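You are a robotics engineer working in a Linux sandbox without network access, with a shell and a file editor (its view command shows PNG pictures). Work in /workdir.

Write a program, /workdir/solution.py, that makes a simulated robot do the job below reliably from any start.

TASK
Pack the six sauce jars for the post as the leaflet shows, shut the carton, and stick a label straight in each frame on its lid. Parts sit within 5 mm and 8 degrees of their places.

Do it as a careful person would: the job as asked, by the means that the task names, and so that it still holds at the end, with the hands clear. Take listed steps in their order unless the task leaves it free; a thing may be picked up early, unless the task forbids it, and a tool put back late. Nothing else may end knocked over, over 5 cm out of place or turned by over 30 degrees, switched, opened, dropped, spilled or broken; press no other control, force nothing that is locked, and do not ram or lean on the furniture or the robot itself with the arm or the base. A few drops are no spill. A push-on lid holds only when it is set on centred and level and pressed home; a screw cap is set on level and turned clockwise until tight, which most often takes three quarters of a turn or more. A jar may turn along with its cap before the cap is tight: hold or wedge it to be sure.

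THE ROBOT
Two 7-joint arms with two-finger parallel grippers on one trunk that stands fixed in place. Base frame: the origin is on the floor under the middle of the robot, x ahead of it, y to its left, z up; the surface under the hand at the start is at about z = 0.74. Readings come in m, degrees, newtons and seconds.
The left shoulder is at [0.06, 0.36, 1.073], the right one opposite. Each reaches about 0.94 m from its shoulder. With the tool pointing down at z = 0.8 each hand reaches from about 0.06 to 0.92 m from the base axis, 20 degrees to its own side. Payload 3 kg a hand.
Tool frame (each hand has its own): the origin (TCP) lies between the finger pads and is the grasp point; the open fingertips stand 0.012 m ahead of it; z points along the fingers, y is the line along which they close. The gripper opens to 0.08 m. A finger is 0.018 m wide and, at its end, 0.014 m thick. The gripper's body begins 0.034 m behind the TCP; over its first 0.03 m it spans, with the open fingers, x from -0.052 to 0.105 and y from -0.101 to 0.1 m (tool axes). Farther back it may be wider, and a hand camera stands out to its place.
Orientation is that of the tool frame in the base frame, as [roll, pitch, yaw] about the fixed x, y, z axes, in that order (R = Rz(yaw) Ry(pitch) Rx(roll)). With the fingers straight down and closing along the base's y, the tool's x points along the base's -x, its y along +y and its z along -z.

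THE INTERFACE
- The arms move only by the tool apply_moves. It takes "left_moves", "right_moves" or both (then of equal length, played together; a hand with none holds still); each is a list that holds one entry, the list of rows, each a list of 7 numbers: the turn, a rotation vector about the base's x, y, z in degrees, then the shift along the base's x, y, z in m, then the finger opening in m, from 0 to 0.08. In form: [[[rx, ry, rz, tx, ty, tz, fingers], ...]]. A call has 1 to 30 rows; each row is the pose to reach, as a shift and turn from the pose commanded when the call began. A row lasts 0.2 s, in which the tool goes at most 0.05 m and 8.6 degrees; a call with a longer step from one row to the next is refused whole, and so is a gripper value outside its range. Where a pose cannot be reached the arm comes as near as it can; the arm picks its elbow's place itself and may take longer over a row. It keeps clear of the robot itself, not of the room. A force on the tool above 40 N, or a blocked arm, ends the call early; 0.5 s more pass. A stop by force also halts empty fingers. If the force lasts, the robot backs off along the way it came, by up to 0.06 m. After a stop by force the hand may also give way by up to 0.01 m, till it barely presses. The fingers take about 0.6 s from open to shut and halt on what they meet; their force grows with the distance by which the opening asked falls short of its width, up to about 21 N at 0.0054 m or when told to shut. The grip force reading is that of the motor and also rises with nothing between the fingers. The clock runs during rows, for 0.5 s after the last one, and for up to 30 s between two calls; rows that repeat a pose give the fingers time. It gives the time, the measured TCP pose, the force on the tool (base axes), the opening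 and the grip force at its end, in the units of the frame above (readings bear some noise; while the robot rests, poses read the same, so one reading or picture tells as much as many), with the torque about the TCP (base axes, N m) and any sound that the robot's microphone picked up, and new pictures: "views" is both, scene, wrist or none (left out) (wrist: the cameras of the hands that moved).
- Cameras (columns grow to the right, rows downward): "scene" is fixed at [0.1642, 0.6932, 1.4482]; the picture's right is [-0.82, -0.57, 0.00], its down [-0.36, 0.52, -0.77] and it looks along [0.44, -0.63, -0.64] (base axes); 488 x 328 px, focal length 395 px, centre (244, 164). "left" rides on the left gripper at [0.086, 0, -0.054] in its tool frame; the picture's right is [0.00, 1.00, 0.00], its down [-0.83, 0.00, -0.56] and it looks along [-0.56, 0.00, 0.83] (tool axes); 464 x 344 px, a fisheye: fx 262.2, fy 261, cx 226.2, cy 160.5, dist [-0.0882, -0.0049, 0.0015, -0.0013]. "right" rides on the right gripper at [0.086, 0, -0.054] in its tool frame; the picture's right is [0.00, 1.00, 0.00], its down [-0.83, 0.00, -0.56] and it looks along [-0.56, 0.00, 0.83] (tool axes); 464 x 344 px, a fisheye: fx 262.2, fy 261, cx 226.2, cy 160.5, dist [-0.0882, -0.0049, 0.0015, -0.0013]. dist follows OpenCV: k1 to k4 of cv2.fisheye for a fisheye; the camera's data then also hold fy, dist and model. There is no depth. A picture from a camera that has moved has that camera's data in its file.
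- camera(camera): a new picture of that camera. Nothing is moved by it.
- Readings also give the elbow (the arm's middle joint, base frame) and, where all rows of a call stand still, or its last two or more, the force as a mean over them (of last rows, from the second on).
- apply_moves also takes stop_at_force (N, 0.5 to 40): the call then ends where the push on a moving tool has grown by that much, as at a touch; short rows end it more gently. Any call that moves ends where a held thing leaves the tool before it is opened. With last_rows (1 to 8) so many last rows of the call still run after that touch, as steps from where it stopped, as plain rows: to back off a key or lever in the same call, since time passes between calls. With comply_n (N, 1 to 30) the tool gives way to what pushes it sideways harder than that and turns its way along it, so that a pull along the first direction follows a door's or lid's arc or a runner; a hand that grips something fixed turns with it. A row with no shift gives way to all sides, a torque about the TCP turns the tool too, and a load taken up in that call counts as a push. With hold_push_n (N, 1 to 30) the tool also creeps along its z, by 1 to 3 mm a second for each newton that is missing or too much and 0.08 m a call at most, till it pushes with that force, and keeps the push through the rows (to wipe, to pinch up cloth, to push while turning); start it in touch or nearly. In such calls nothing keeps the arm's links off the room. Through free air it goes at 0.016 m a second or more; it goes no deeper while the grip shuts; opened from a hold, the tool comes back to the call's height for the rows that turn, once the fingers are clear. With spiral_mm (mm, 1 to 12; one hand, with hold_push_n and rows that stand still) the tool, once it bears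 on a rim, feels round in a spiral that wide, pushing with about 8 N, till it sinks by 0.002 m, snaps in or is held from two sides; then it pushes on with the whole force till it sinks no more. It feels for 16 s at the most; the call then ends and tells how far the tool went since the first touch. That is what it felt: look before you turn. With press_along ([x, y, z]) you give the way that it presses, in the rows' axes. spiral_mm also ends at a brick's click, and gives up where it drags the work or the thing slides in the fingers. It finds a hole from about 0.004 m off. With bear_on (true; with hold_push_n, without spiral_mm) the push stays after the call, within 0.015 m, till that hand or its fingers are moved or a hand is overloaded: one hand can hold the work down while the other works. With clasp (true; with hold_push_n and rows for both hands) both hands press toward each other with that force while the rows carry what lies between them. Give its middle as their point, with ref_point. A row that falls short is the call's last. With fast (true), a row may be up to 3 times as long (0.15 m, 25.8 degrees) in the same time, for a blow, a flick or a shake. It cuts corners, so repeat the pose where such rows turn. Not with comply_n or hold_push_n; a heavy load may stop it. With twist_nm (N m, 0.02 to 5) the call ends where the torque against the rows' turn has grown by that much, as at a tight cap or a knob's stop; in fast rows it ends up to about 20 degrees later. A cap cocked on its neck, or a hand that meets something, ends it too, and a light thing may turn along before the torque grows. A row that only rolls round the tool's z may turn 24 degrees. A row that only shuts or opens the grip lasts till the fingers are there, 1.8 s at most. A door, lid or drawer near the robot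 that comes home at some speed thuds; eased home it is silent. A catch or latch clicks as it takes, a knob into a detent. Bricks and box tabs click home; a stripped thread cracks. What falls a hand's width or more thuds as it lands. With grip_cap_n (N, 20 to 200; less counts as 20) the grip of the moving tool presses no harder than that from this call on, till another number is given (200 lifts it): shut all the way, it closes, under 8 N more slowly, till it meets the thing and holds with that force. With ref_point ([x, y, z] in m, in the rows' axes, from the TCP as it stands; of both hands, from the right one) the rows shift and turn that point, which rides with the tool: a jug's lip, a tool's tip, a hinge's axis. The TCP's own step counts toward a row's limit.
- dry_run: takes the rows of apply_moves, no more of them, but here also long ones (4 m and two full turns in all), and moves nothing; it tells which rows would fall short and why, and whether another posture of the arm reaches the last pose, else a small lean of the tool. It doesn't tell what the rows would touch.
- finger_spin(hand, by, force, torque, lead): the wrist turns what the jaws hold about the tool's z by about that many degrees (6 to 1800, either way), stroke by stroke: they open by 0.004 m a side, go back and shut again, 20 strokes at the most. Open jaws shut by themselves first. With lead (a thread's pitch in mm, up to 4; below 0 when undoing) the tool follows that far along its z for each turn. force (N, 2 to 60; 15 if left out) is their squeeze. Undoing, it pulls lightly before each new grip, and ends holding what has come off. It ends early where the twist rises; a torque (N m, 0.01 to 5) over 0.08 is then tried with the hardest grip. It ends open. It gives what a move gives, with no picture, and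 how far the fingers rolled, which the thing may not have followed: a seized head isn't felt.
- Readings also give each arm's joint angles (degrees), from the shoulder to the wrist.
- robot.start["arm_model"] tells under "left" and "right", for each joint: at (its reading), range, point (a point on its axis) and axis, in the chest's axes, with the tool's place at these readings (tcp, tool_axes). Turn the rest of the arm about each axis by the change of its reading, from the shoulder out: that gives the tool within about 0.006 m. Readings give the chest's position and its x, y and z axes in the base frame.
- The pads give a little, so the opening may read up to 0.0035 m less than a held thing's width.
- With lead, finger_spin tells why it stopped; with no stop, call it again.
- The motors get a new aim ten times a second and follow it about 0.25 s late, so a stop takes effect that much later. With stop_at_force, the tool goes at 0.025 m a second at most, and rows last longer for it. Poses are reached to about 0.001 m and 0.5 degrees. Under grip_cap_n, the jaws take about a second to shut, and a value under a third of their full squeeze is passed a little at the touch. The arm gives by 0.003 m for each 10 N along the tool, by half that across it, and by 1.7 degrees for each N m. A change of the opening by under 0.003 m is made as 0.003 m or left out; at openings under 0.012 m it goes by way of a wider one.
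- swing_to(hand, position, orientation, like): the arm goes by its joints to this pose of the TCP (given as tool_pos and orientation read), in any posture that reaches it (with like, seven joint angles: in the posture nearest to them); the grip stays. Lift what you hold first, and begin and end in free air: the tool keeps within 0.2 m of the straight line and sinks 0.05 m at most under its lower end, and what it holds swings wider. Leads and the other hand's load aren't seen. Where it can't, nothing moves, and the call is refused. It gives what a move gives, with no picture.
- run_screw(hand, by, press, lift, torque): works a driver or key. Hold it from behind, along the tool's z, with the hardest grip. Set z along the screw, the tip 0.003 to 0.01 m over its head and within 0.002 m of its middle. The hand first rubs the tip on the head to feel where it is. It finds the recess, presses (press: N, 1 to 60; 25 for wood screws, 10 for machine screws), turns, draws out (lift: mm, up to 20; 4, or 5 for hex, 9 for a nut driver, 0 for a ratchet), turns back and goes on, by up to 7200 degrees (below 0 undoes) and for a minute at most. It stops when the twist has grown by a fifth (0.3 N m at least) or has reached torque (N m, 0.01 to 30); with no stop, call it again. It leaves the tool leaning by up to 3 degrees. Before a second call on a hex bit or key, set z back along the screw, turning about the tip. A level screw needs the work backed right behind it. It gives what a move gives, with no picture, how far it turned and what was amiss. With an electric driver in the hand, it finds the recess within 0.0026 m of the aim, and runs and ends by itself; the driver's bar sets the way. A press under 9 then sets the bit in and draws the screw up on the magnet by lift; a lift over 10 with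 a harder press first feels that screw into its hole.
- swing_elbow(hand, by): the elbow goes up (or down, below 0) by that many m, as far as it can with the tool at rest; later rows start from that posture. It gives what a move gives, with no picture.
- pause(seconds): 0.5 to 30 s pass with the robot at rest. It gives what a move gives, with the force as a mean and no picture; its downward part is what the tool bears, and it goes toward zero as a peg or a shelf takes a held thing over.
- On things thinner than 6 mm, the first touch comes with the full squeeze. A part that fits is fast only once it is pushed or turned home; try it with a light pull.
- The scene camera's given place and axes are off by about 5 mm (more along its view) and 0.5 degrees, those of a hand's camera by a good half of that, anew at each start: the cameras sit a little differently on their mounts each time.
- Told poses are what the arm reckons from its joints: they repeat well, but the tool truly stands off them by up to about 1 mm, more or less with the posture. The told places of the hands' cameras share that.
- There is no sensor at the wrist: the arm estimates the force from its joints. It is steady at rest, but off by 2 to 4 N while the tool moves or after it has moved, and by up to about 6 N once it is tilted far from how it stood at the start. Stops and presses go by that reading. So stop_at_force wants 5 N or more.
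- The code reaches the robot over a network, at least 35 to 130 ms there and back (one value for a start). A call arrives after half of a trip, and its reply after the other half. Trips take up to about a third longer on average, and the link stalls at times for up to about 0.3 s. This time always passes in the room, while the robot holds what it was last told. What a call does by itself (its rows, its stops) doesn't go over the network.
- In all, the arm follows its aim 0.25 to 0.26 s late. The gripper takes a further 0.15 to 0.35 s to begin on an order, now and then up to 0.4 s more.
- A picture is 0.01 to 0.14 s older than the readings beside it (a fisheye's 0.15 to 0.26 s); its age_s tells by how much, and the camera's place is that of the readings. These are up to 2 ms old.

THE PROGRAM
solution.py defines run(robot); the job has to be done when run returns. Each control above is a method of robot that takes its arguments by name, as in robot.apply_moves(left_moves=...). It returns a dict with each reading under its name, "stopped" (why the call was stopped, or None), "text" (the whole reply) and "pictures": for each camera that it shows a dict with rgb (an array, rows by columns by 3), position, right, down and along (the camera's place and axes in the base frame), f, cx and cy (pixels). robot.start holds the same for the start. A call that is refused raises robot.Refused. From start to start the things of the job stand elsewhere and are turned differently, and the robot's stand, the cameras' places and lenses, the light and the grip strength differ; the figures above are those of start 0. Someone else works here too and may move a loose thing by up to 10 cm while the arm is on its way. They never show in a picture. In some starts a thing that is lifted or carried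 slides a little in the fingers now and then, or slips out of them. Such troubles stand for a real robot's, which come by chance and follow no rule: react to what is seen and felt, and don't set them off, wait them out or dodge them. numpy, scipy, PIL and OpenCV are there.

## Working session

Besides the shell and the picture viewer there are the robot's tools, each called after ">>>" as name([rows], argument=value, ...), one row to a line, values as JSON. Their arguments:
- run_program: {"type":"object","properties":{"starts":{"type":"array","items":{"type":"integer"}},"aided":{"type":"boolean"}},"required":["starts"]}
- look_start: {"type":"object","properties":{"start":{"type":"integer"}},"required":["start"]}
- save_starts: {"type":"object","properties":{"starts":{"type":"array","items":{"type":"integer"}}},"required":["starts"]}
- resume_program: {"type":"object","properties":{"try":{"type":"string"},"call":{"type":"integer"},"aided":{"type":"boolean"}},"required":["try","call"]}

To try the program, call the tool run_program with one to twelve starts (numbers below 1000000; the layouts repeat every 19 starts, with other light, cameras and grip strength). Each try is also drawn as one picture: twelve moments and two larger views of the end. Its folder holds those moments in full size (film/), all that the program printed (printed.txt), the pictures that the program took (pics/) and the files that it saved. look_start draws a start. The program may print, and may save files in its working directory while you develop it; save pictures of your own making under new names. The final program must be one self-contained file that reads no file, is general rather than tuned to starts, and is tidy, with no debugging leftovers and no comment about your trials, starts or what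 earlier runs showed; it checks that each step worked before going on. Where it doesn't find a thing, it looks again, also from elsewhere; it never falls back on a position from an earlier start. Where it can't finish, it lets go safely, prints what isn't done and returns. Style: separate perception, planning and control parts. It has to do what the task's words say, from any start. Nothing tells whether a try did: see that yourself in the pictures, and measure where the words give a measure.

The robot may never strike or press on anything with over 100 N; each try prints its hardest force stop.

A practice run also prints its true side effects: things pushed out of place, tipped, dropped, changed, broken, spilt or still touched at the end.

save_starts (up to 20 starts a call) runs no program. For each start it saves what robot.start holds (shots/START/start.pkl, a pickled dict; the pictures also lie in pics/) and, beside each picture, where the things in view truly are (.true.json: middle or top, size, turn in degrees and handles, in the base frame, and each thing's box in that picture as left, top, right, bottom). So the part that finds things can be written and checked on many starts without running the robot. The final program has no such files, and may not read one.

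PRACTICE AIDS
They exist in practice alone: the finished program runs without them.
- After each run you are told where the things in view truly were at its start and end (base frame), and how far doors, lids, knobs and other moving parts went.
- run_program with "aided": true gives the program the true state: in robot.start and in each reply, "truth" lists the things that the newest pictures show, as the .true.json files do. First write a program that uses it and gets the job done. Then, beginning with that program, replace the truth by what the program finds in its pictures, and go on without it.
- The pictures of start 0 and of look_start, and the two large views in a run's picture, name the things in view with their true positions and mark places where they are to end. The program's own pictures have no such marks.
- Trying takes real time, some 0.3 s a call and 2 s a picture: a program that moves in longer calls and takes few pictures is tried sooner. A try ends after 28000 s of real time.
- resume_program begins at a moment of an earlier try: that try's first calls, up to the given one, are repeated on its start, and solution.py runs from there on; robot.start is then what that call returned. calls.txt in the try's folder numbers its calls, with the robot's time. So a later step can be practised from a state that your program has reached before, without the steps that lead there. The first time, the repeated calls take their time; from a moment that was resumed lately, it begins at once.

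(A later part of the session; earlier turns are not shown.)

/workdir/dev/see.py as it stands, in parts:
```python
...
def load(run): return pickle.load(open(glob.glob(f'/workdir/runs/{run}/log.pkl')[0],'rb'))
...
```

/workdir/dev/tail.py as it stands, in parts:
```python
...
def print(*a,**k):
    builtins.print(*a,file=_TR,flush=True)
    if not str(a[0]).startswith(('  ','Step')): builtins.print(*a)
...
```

View /workdir/tmp/a.png

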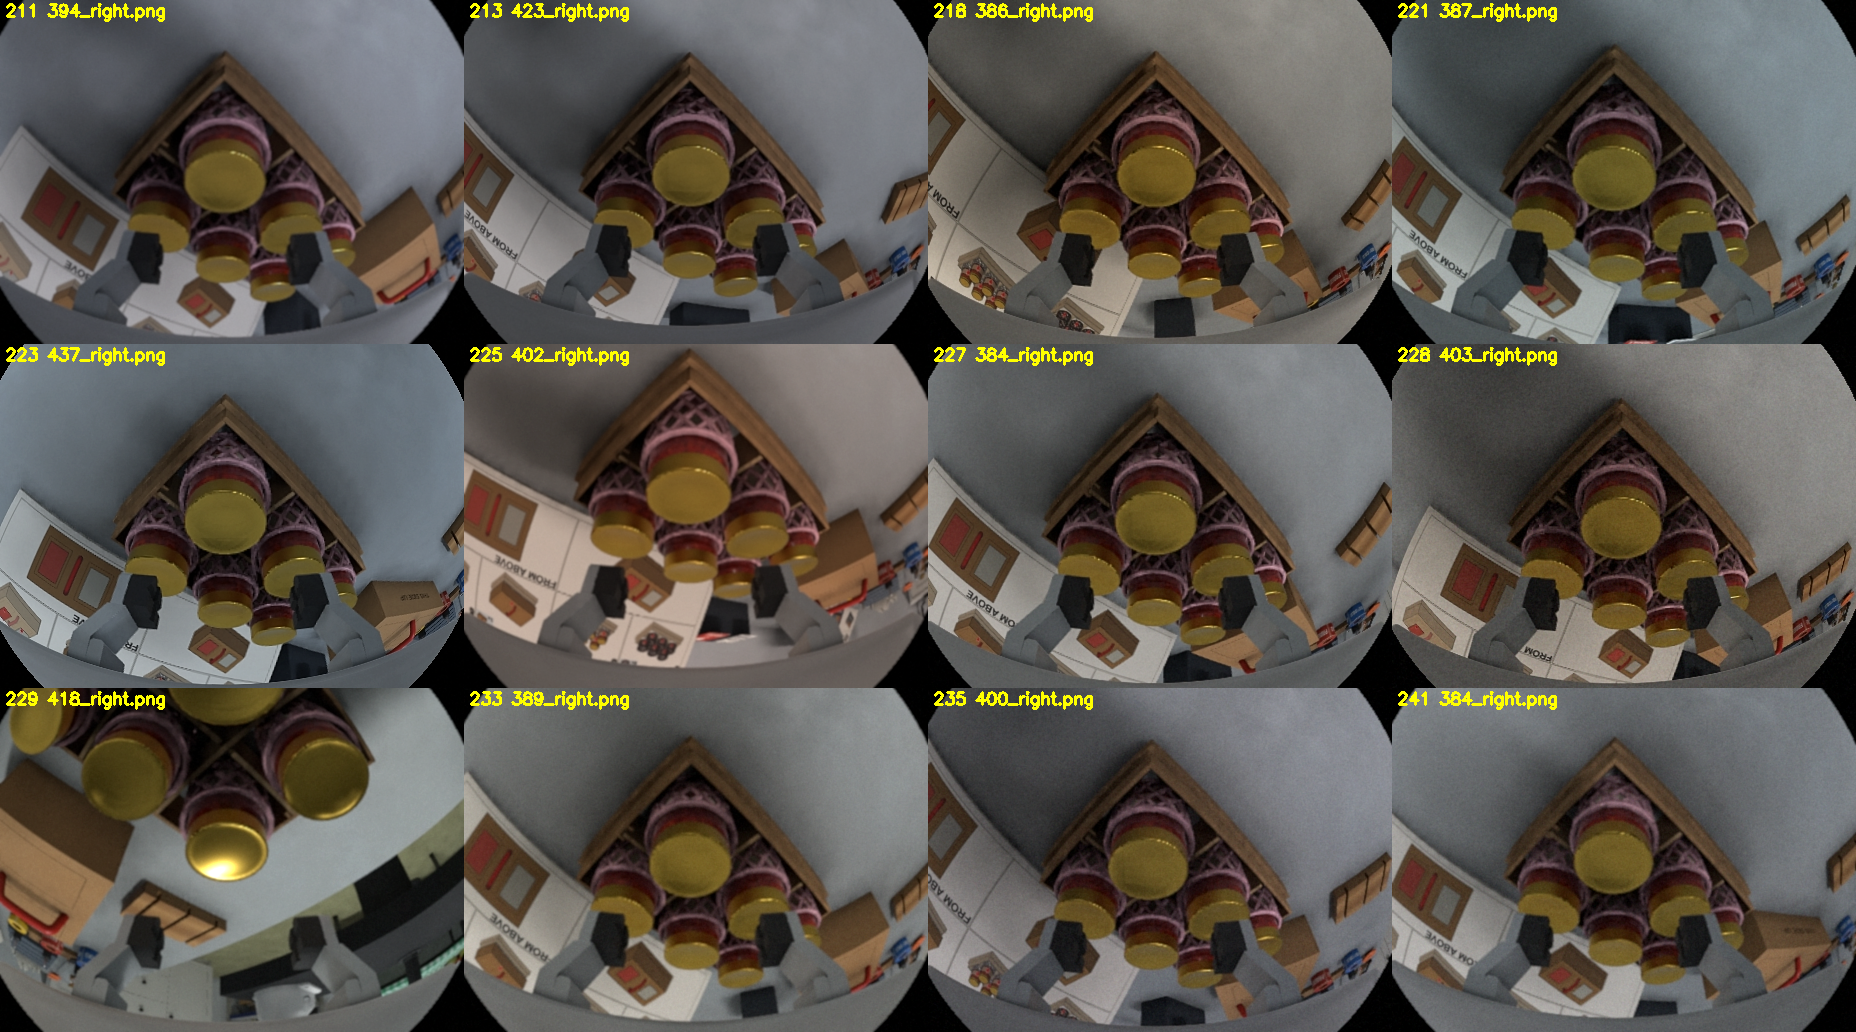

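View /workdir/tmp/b.png

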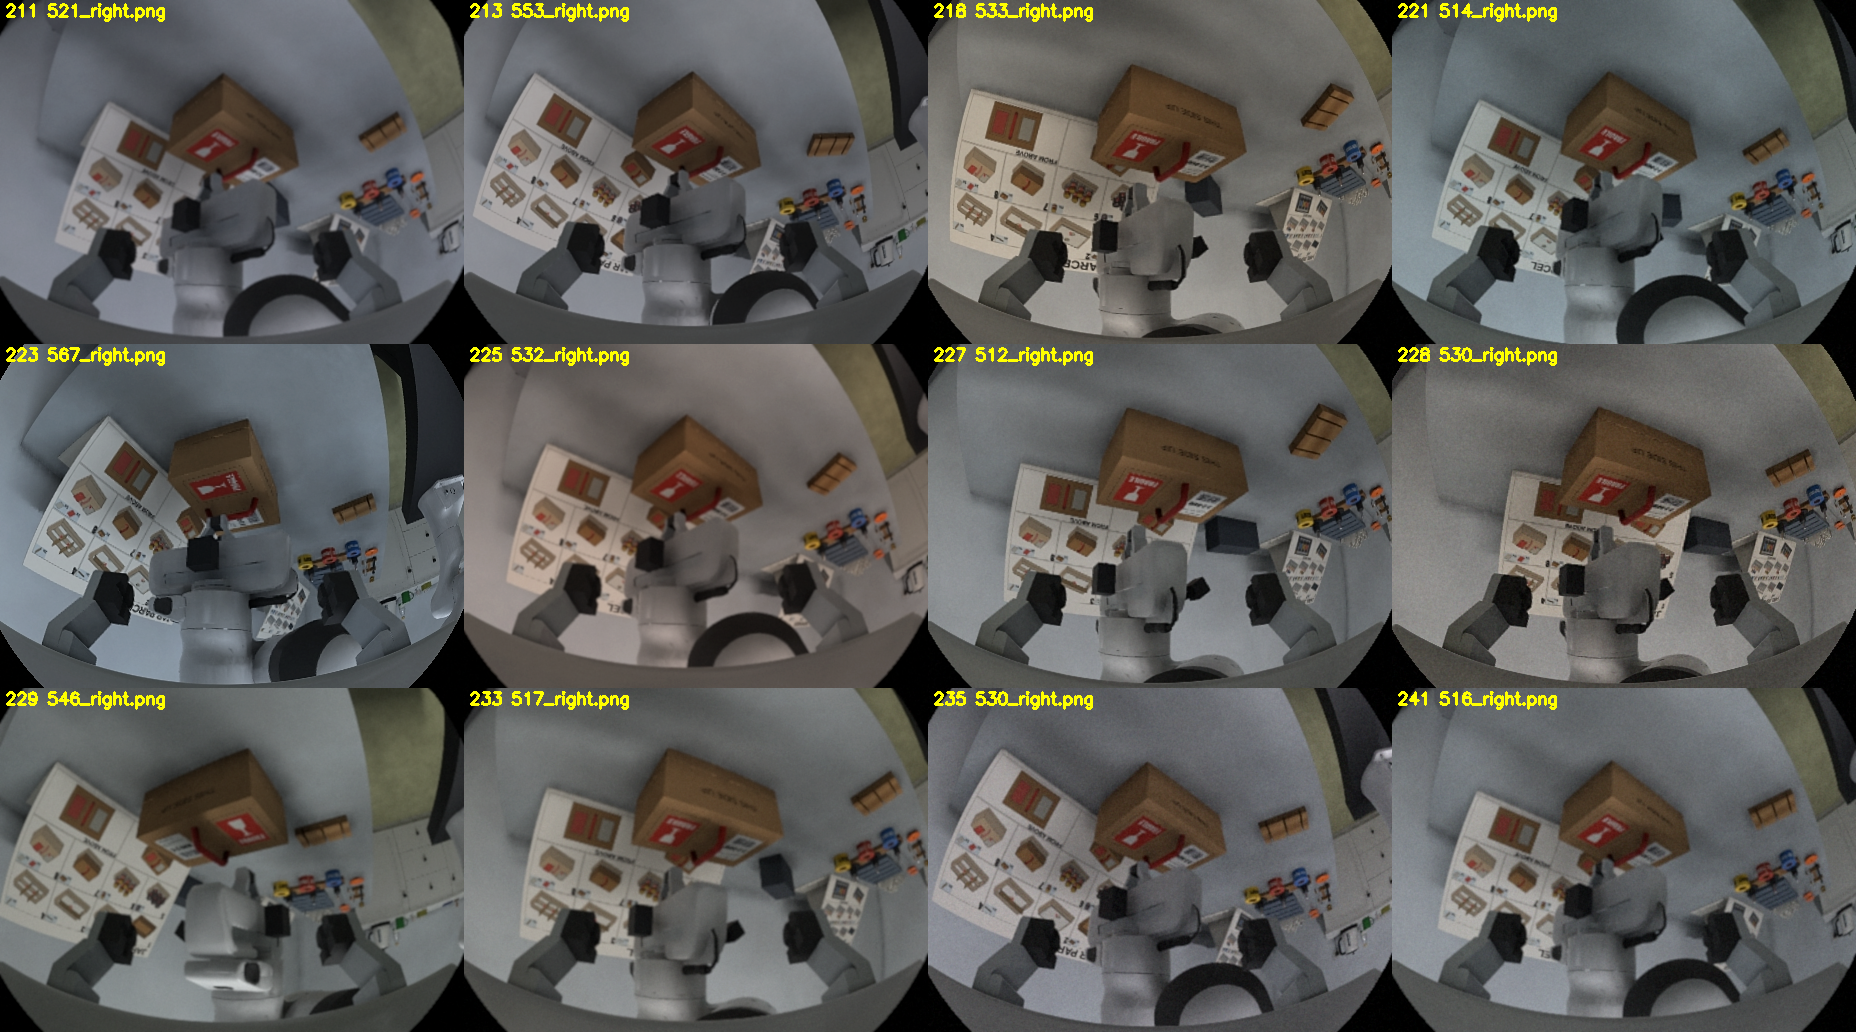

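View /workdir/runs/055_start223/film.png

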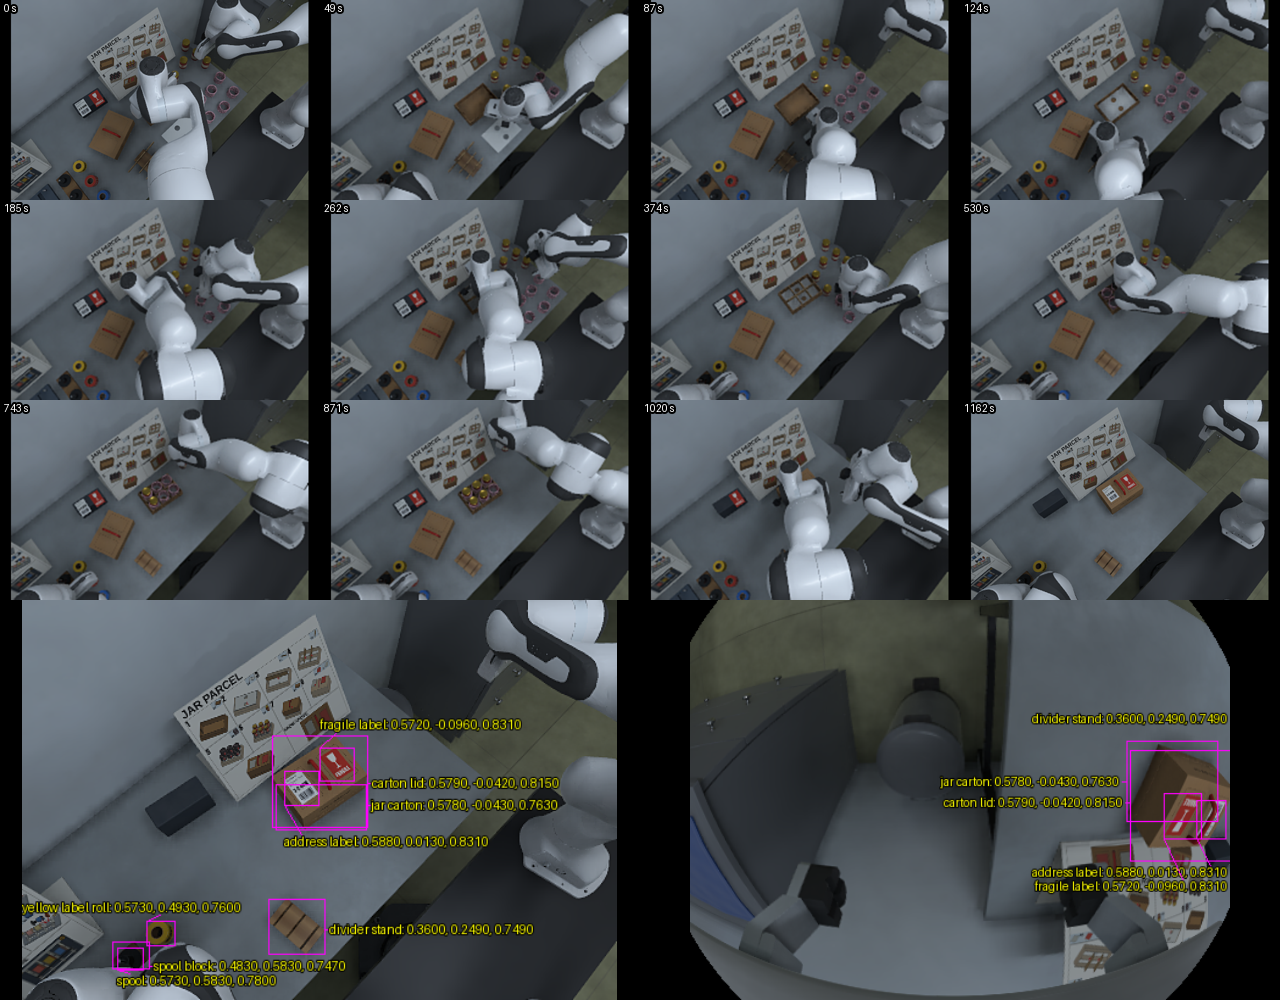

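```bash
cd /workdir && sed -n 14,50p runs/055_start223/calls.txt | tr '\n' ';'; echo; python3 - <<'EOF'
import glob,cv2,numpy as np,os,json
def lit(f):
    im=cv2.imread(f); im=np.clip(im*(110/np.percentile(im,70)),0,255).astype(np.uint8)
    p=json.load(open(f[:-3]+'json'))['position']
    cv2.putText(im,f.split('start')[1][:3]+' '+os.path.basename(f)+' '+str(np.round(p,2)),(5,16),0,0.5,(0,255,255),2); return im
g=lambda s:sorted(glob.glob(f'runs/055_start{s}/pics/*_left.png')+glob.glob(f'runs/055_start{s}/pics/*_right.png'))
a=g(223)[8:20]; b=[f for f in g(229) if 410<=int(os.path.basename(f)[:3])<=440]
print([os.path.basename(f) for f in b])
b=[b[1],b[2],b[-2],b[-1]]
ims=[lit(f) for f in a+b]
cv2.imwrite('tmp/a.png',np.vstack([np.hstack(ims[i:i+4]) for i in range(0,16,4)]))
EOF
```

```text
14 24.0 s apply_moves;15 24.1 s camera;16 42.9 s apply_moves;17 43.0 s camera;18 46.0 s apply_moves;19 46.1 s camera;20 49.0 s apply_moves;21 49.2 s camera;22 54.8 s apply_moves;23 56.1 s apply_moves;24 61.4 s apply_moves;25 61.5 s camera;26 64.5 s apply_moves;27 64.6 s camera;28 67.5 s apply_moves;29 67.7 s camera;30 72.1 s apply_moves;31 72.3 s camera;32 73.7 s apply_moves;33 78.0 s apply_moves;34 78.1 s camera;35 80.9 s apply_moves;36 82.9 s apply_moves;37 84.0 s apply_moves;38 85.1 s apply_moves;39 87.2 s apply_moves;40 90.7 s apply_moves;41 92.0 s apply_moves;42 96.7 s apply_moves;43 96.8 s camera;44 97.0 s camera;45 99.4 s apply_moves;46 99.6 s camera;47 99.8 s camera;48 105.9 s apply_moves;49 107.4 s apply_moves;50 110.1 s apply_moves;
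['411_right.png', '413_right.png', '418_right.png', '422_left.png', '425_left.png', '433_left.png', '434_right.png', '436_left.png', '437_right.png']
```

View /workdir/tmp/a.png

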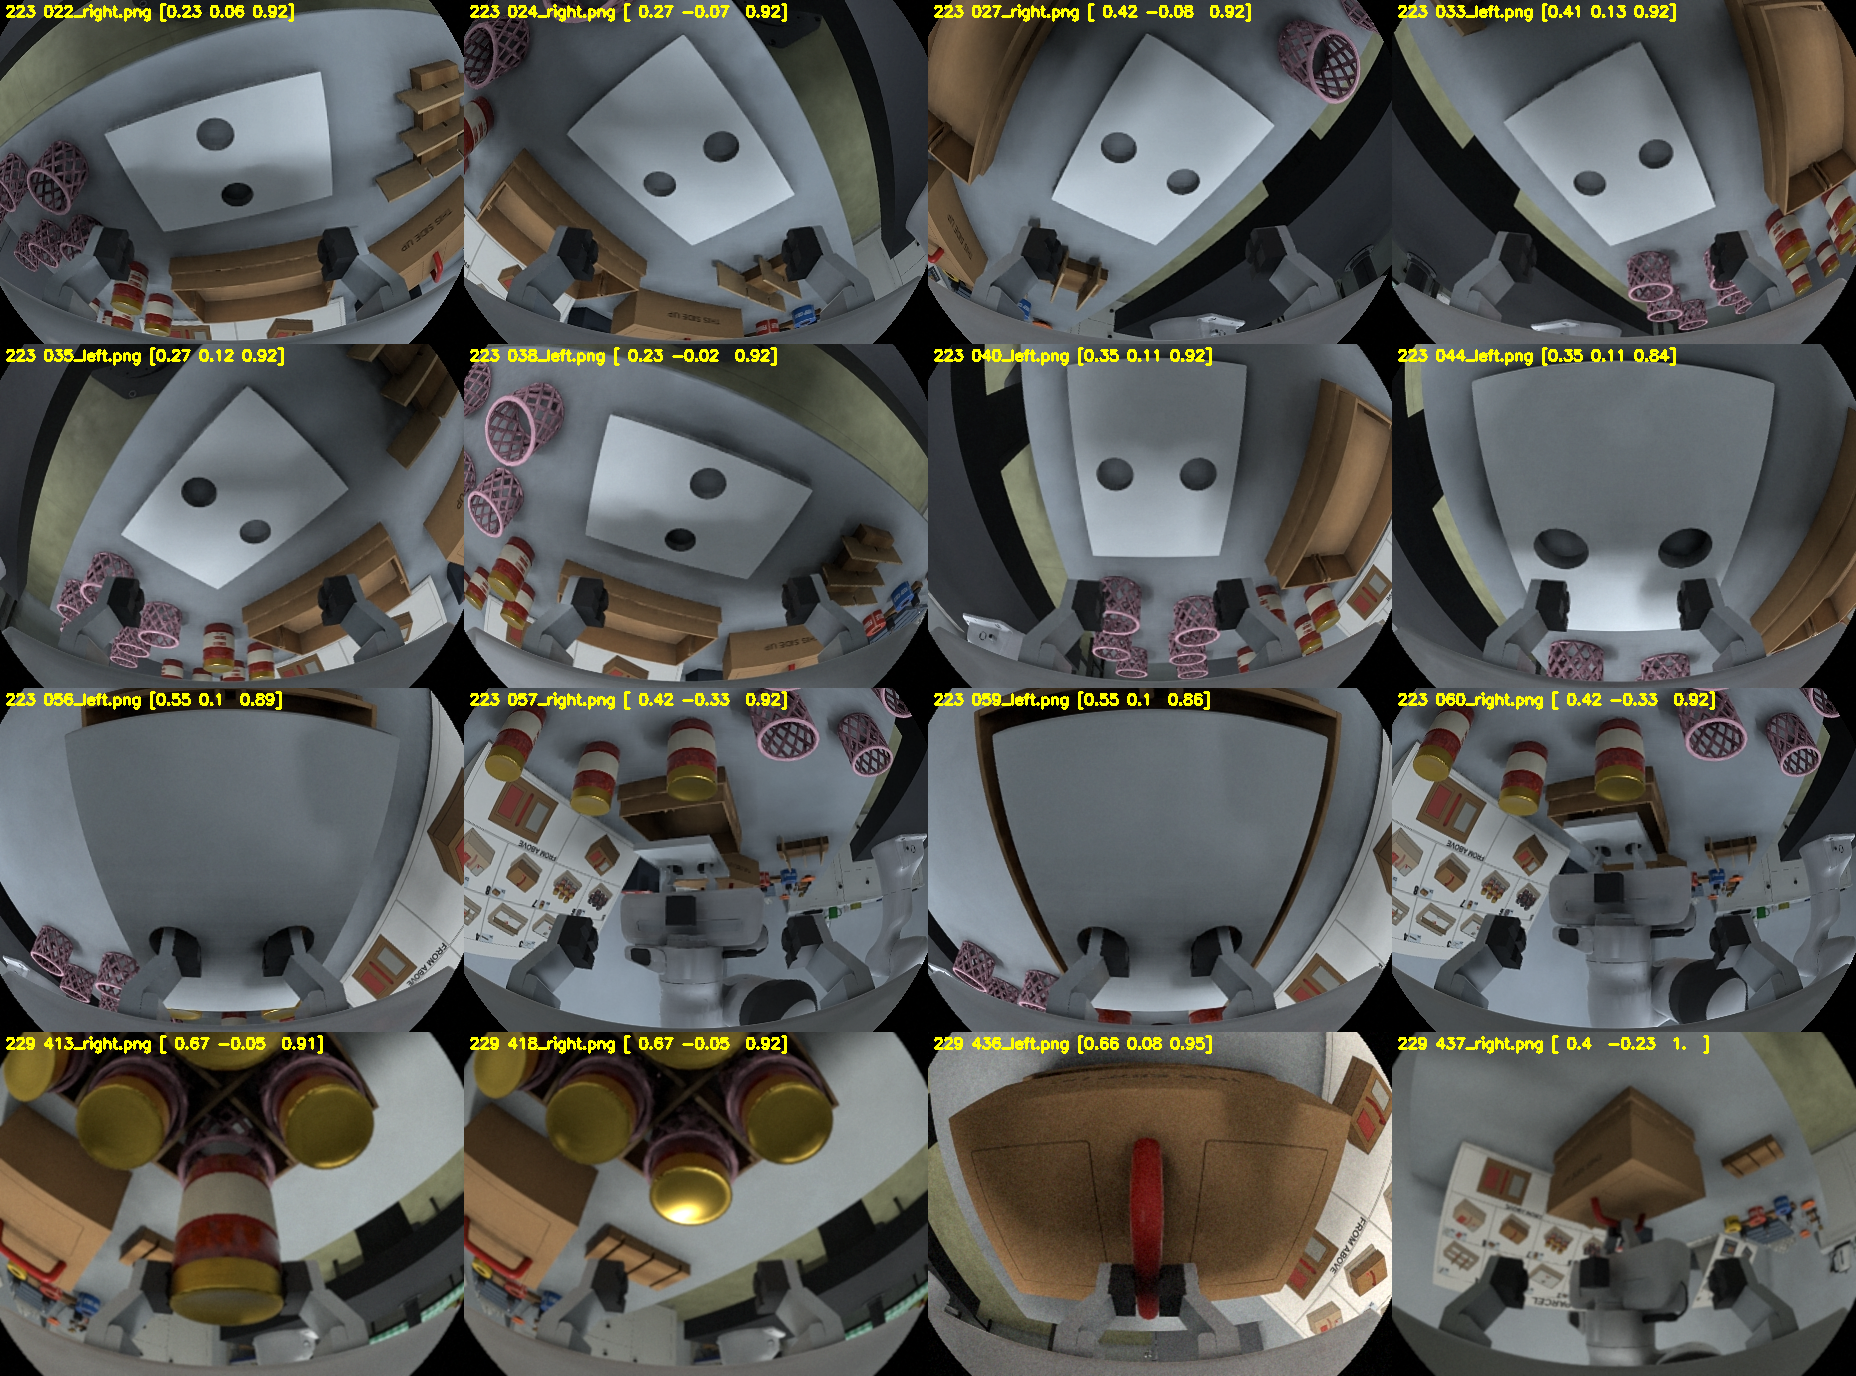

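```bash
cd /workdir && sed -n 50,125p runs/055_start223/calls.txt | sed 's/apply_moves/m/; s/camera/CAM/' | tr '\n' ';'; echo; python3 - <<'EOF'
import glob,cv2,numpy as np,os,json
def lit(f):
    im=cv2.imread(f); im=np.clip(im*(110/np.percentile(im,70)),0,255).astype(np.uint8)[::-1,::-1].copy()
    p=json.load(open(f[:-3]+'json'))['position']
    cv2.putText(im,os.path.basename(f)+' '+str(np.round(p,3)),(5,16),0,0.5,(0,255,255),2); return im
g=lambda s:sorted(glob.glob(f'runs/055_start{s}/pics/*_left.png')+glob.glob(f'runs/055_start{s}/pics/*_right.png'))
a=g(223)[20:44]
ims=[lit(f) for f in a]
cv2.imwrite('tmp/a.png',np.vstack([np.hstack(ims[i:i+4]) for i in range(0,24,4)]))
EOF
```

```text
50 110.1 s m;51 110.2 s CAM;52 110.4 s CAM;53 115.9 s m;54 118.8 s m;55 119.0 s CAM;56 120.5 s m;57 124.0 s m;58 124.1 s CAM;59 127.0 s m;60 128.4 s m;61 129.5 s m;62 131.5 s m;63 135.6 s m;64 136.9 s m;65 141.6 s m;66 141.7 s CAM;67 141.9 s CAM;68 147.7 s m;69 154.5 s m;70 156.7 s m;71 158.1 s m;72 161.4 s m;73 161.6 s CAM;74 161.8 s CAM;75 164.6 s m;76 164.8 s CAM;77 164.9 s CAM;78 169.2 s m;79 170.8 s m;80 173.5 s m;81 174.9 s m;82 178.2 s m;83 180.5 s m;84 181.9 s m;85 185.2 s m;86 185.4 s CAM;87 185.6 s CAM;88 188.6 s m;89 188.7 s CAM;90 188.9 s CAM;91 193.2 s m;92 194.8 s m;93 197.5 s m;94 199.1 s m;95 202.4 s m;96 209.2 s m;97 211.7 s m;98 215.1 s m;99 216.5 s m;100 219.5 s m;101 222.1 s m;102 222.2 s CAM;103 223.8 s m;104 227.1 s m;105 227.2 s CAM;106 230.0 s m;107 231.4 s m;108 232.5 s m;109 234.6 s m;110 239.7 s m;111 241.0 s m;112 245.1 s m;113 245.2 s CAM;114 245.4 s CAM;115 248.5 s m;116 248.7 s CAM;117 248.8 s CAM;118 256.2 s m;119 257.4 s m;120 258.7 s m;121 261.4 s m;122 261.5 s CAM;123 261.7 s CAM;124 266.5 s m;125 269.8 s m;
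```

View /workdir/tmp/a.png

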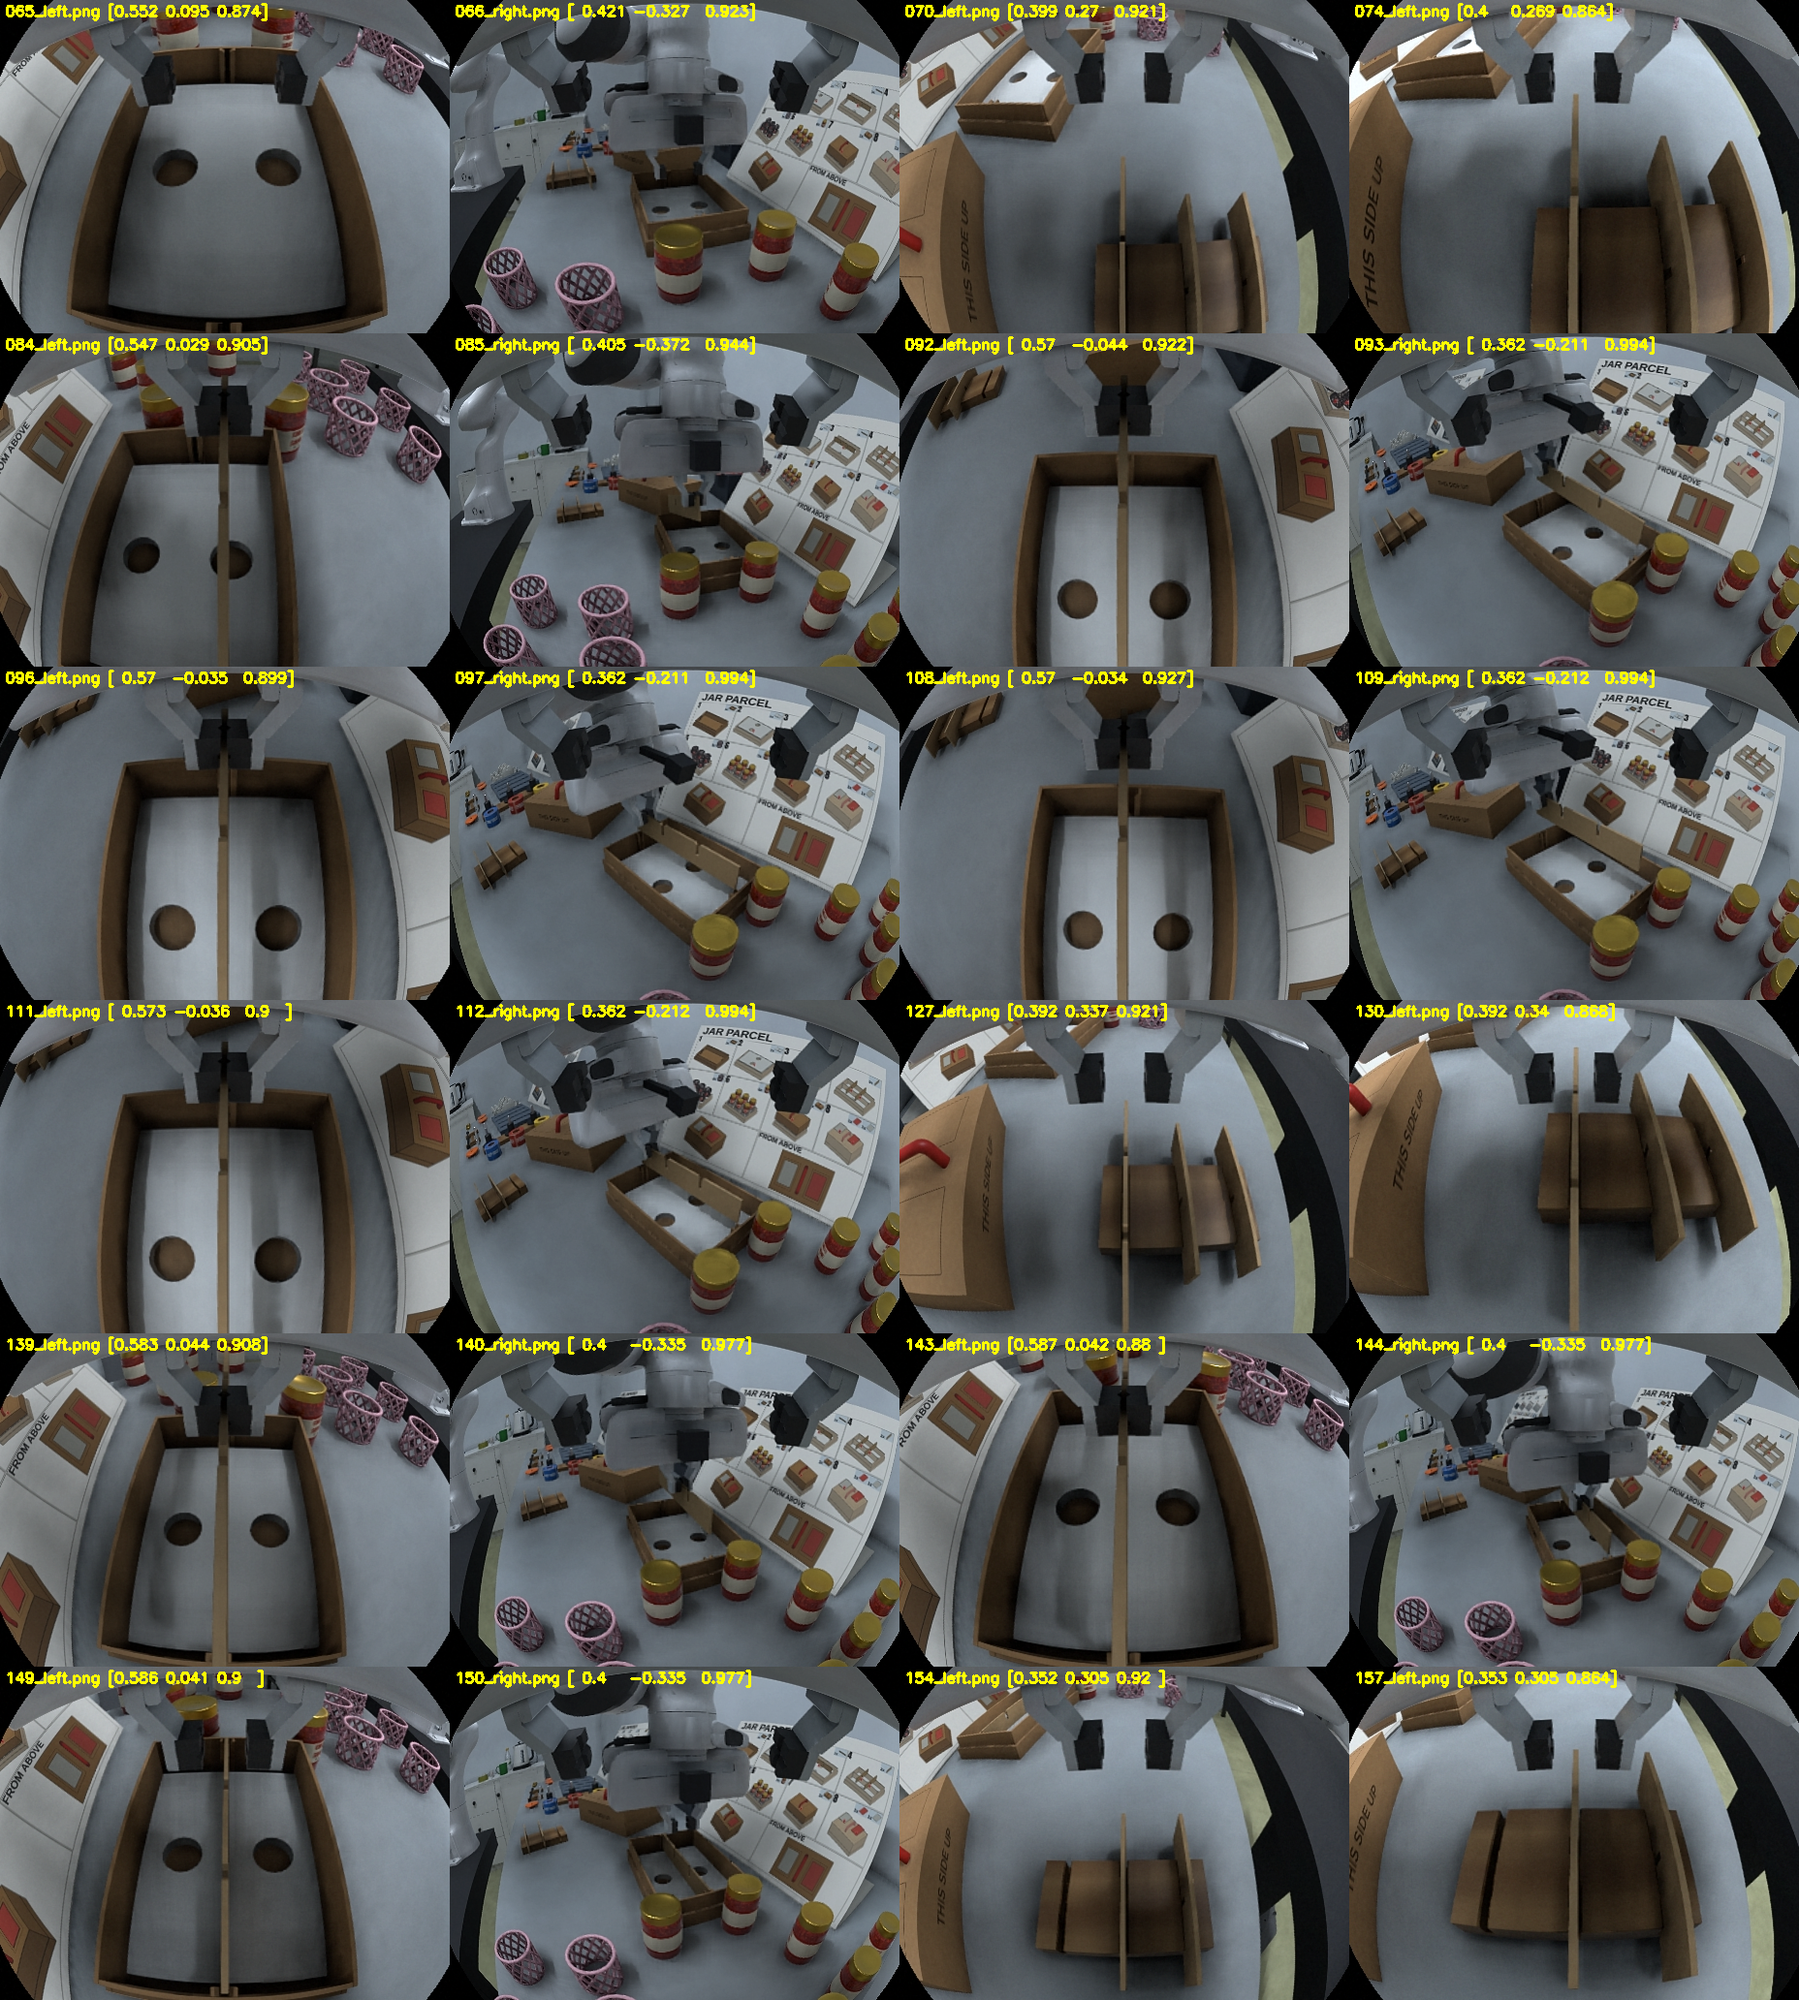

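```bash
cd /workdir && python3 - <<'EOF'
import glob,cv2,numpy as np,os,json
fs=[f for f in sorted(glob.glob('runs/055_start229/pics/*_right.png')) if 385<=int(os.path.basename(f)[:3])<=434]
print([os.path.basename(f) for f in fs])
ims=[]
for f in fs[-8:]:
    im=cv2.imread(f); im=np.clip(im*(120/np.percentile(im,70)),0,255).astype(np.uint8)[::-1,::-1].copy()
    cv2.putText(im,os.path.basename(f),(5,16),0,0.5,(0,255,255),2); ims.append(im)
while len(ims)<8: ims.append(0*ims[0])
cv2.imwrite('tmp/a.png',np.vstack([np.hstack(ims[:4]),np.hstack(ims[4:])]))
EOF
cmp solution.py runs/055_start241/solution.py && echo "solution.py is the tested file"; grep -n -i -E "open\(|pickle|truth|debug|trial run|start [0-9]|TODO" solution.py; sed -n 1,30p solution.py
```

```text
['387_right.png', '393_right.png', '395_right.png', '400_right.png', '402_right.png', '405_right.png', '411_right.png', '413_right.png', '418_right.png', '434_right.png']
solution.py is the tested file
"""Packs six sauce jars in a carton, shuts it and sticks two labels on its lid.

Perception finds the things by their hues and fits models of them to the edges in the hand cameras' pictures.
Planning chooses arms, grasps and routes. Control moves the arms, checks each step and tries again after a setback.
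"""

import contextlib
import copy
import itertools
from dataclasses import dataclass

import cv2
import numpy as np
from scipy import ndimage
from scipy.spatial.transform import Rotation

# ---------------------------------------------------------------------------
# Geometry: poses are 4 x 4 matrices, lengths are in m, angles in degrees
# ---------------------------------------------------------------------------

MM = 0.001
X, Y, Z = np.eye(3)
DOWN = np.diag([-1.0, 1.0, -1.0, 1.0])      # fingers down, hand camera looking ahead


def shift(x=0.0, y=0.0, z=0.0):
    pose = np.eye(4)
    pose[:3, 3] = x, y, z
    return pose
```

View /workdir/tmp/a.png

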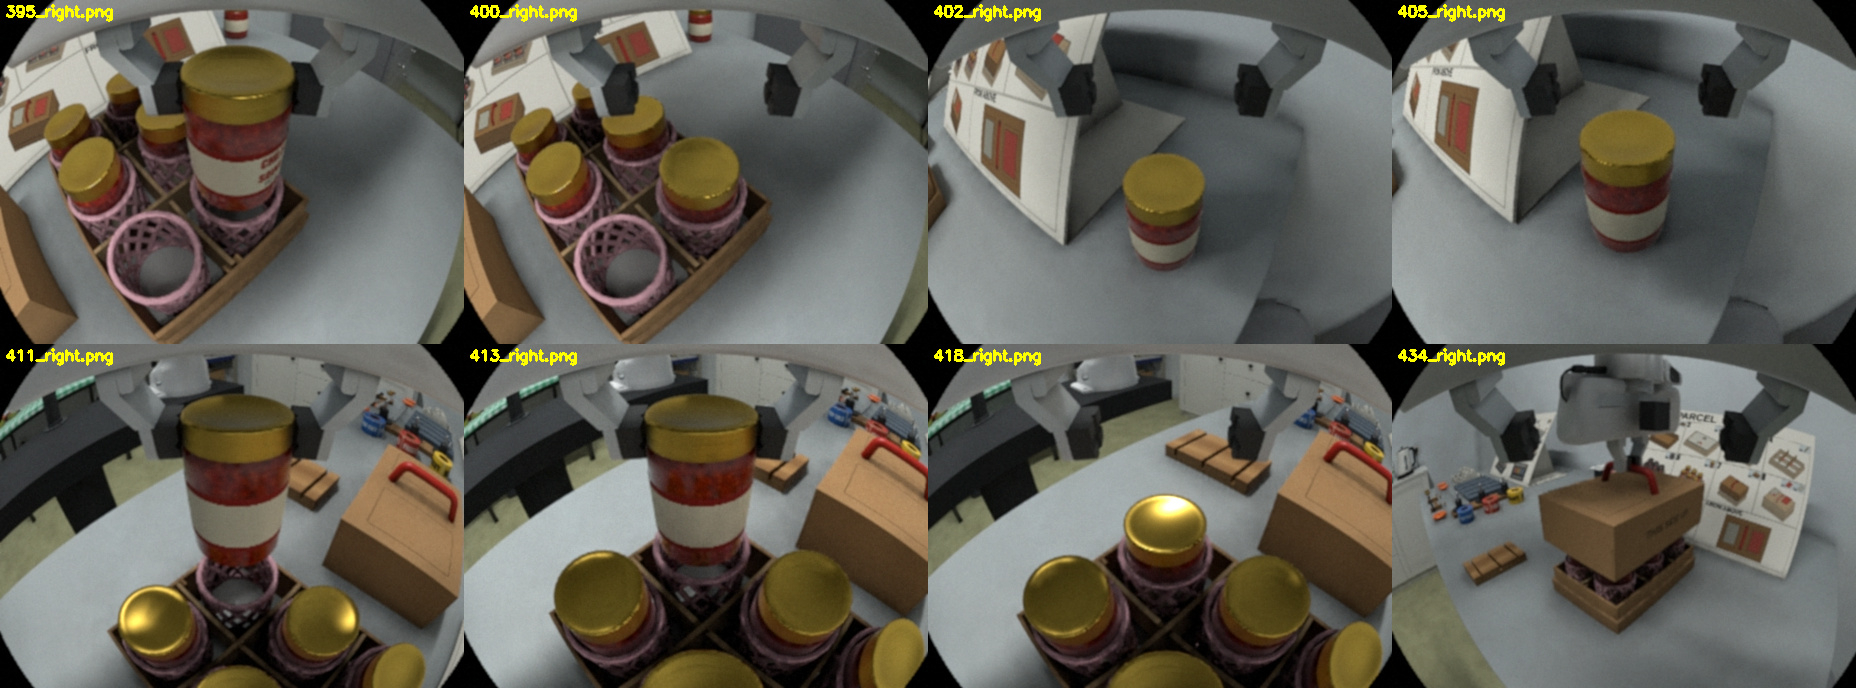

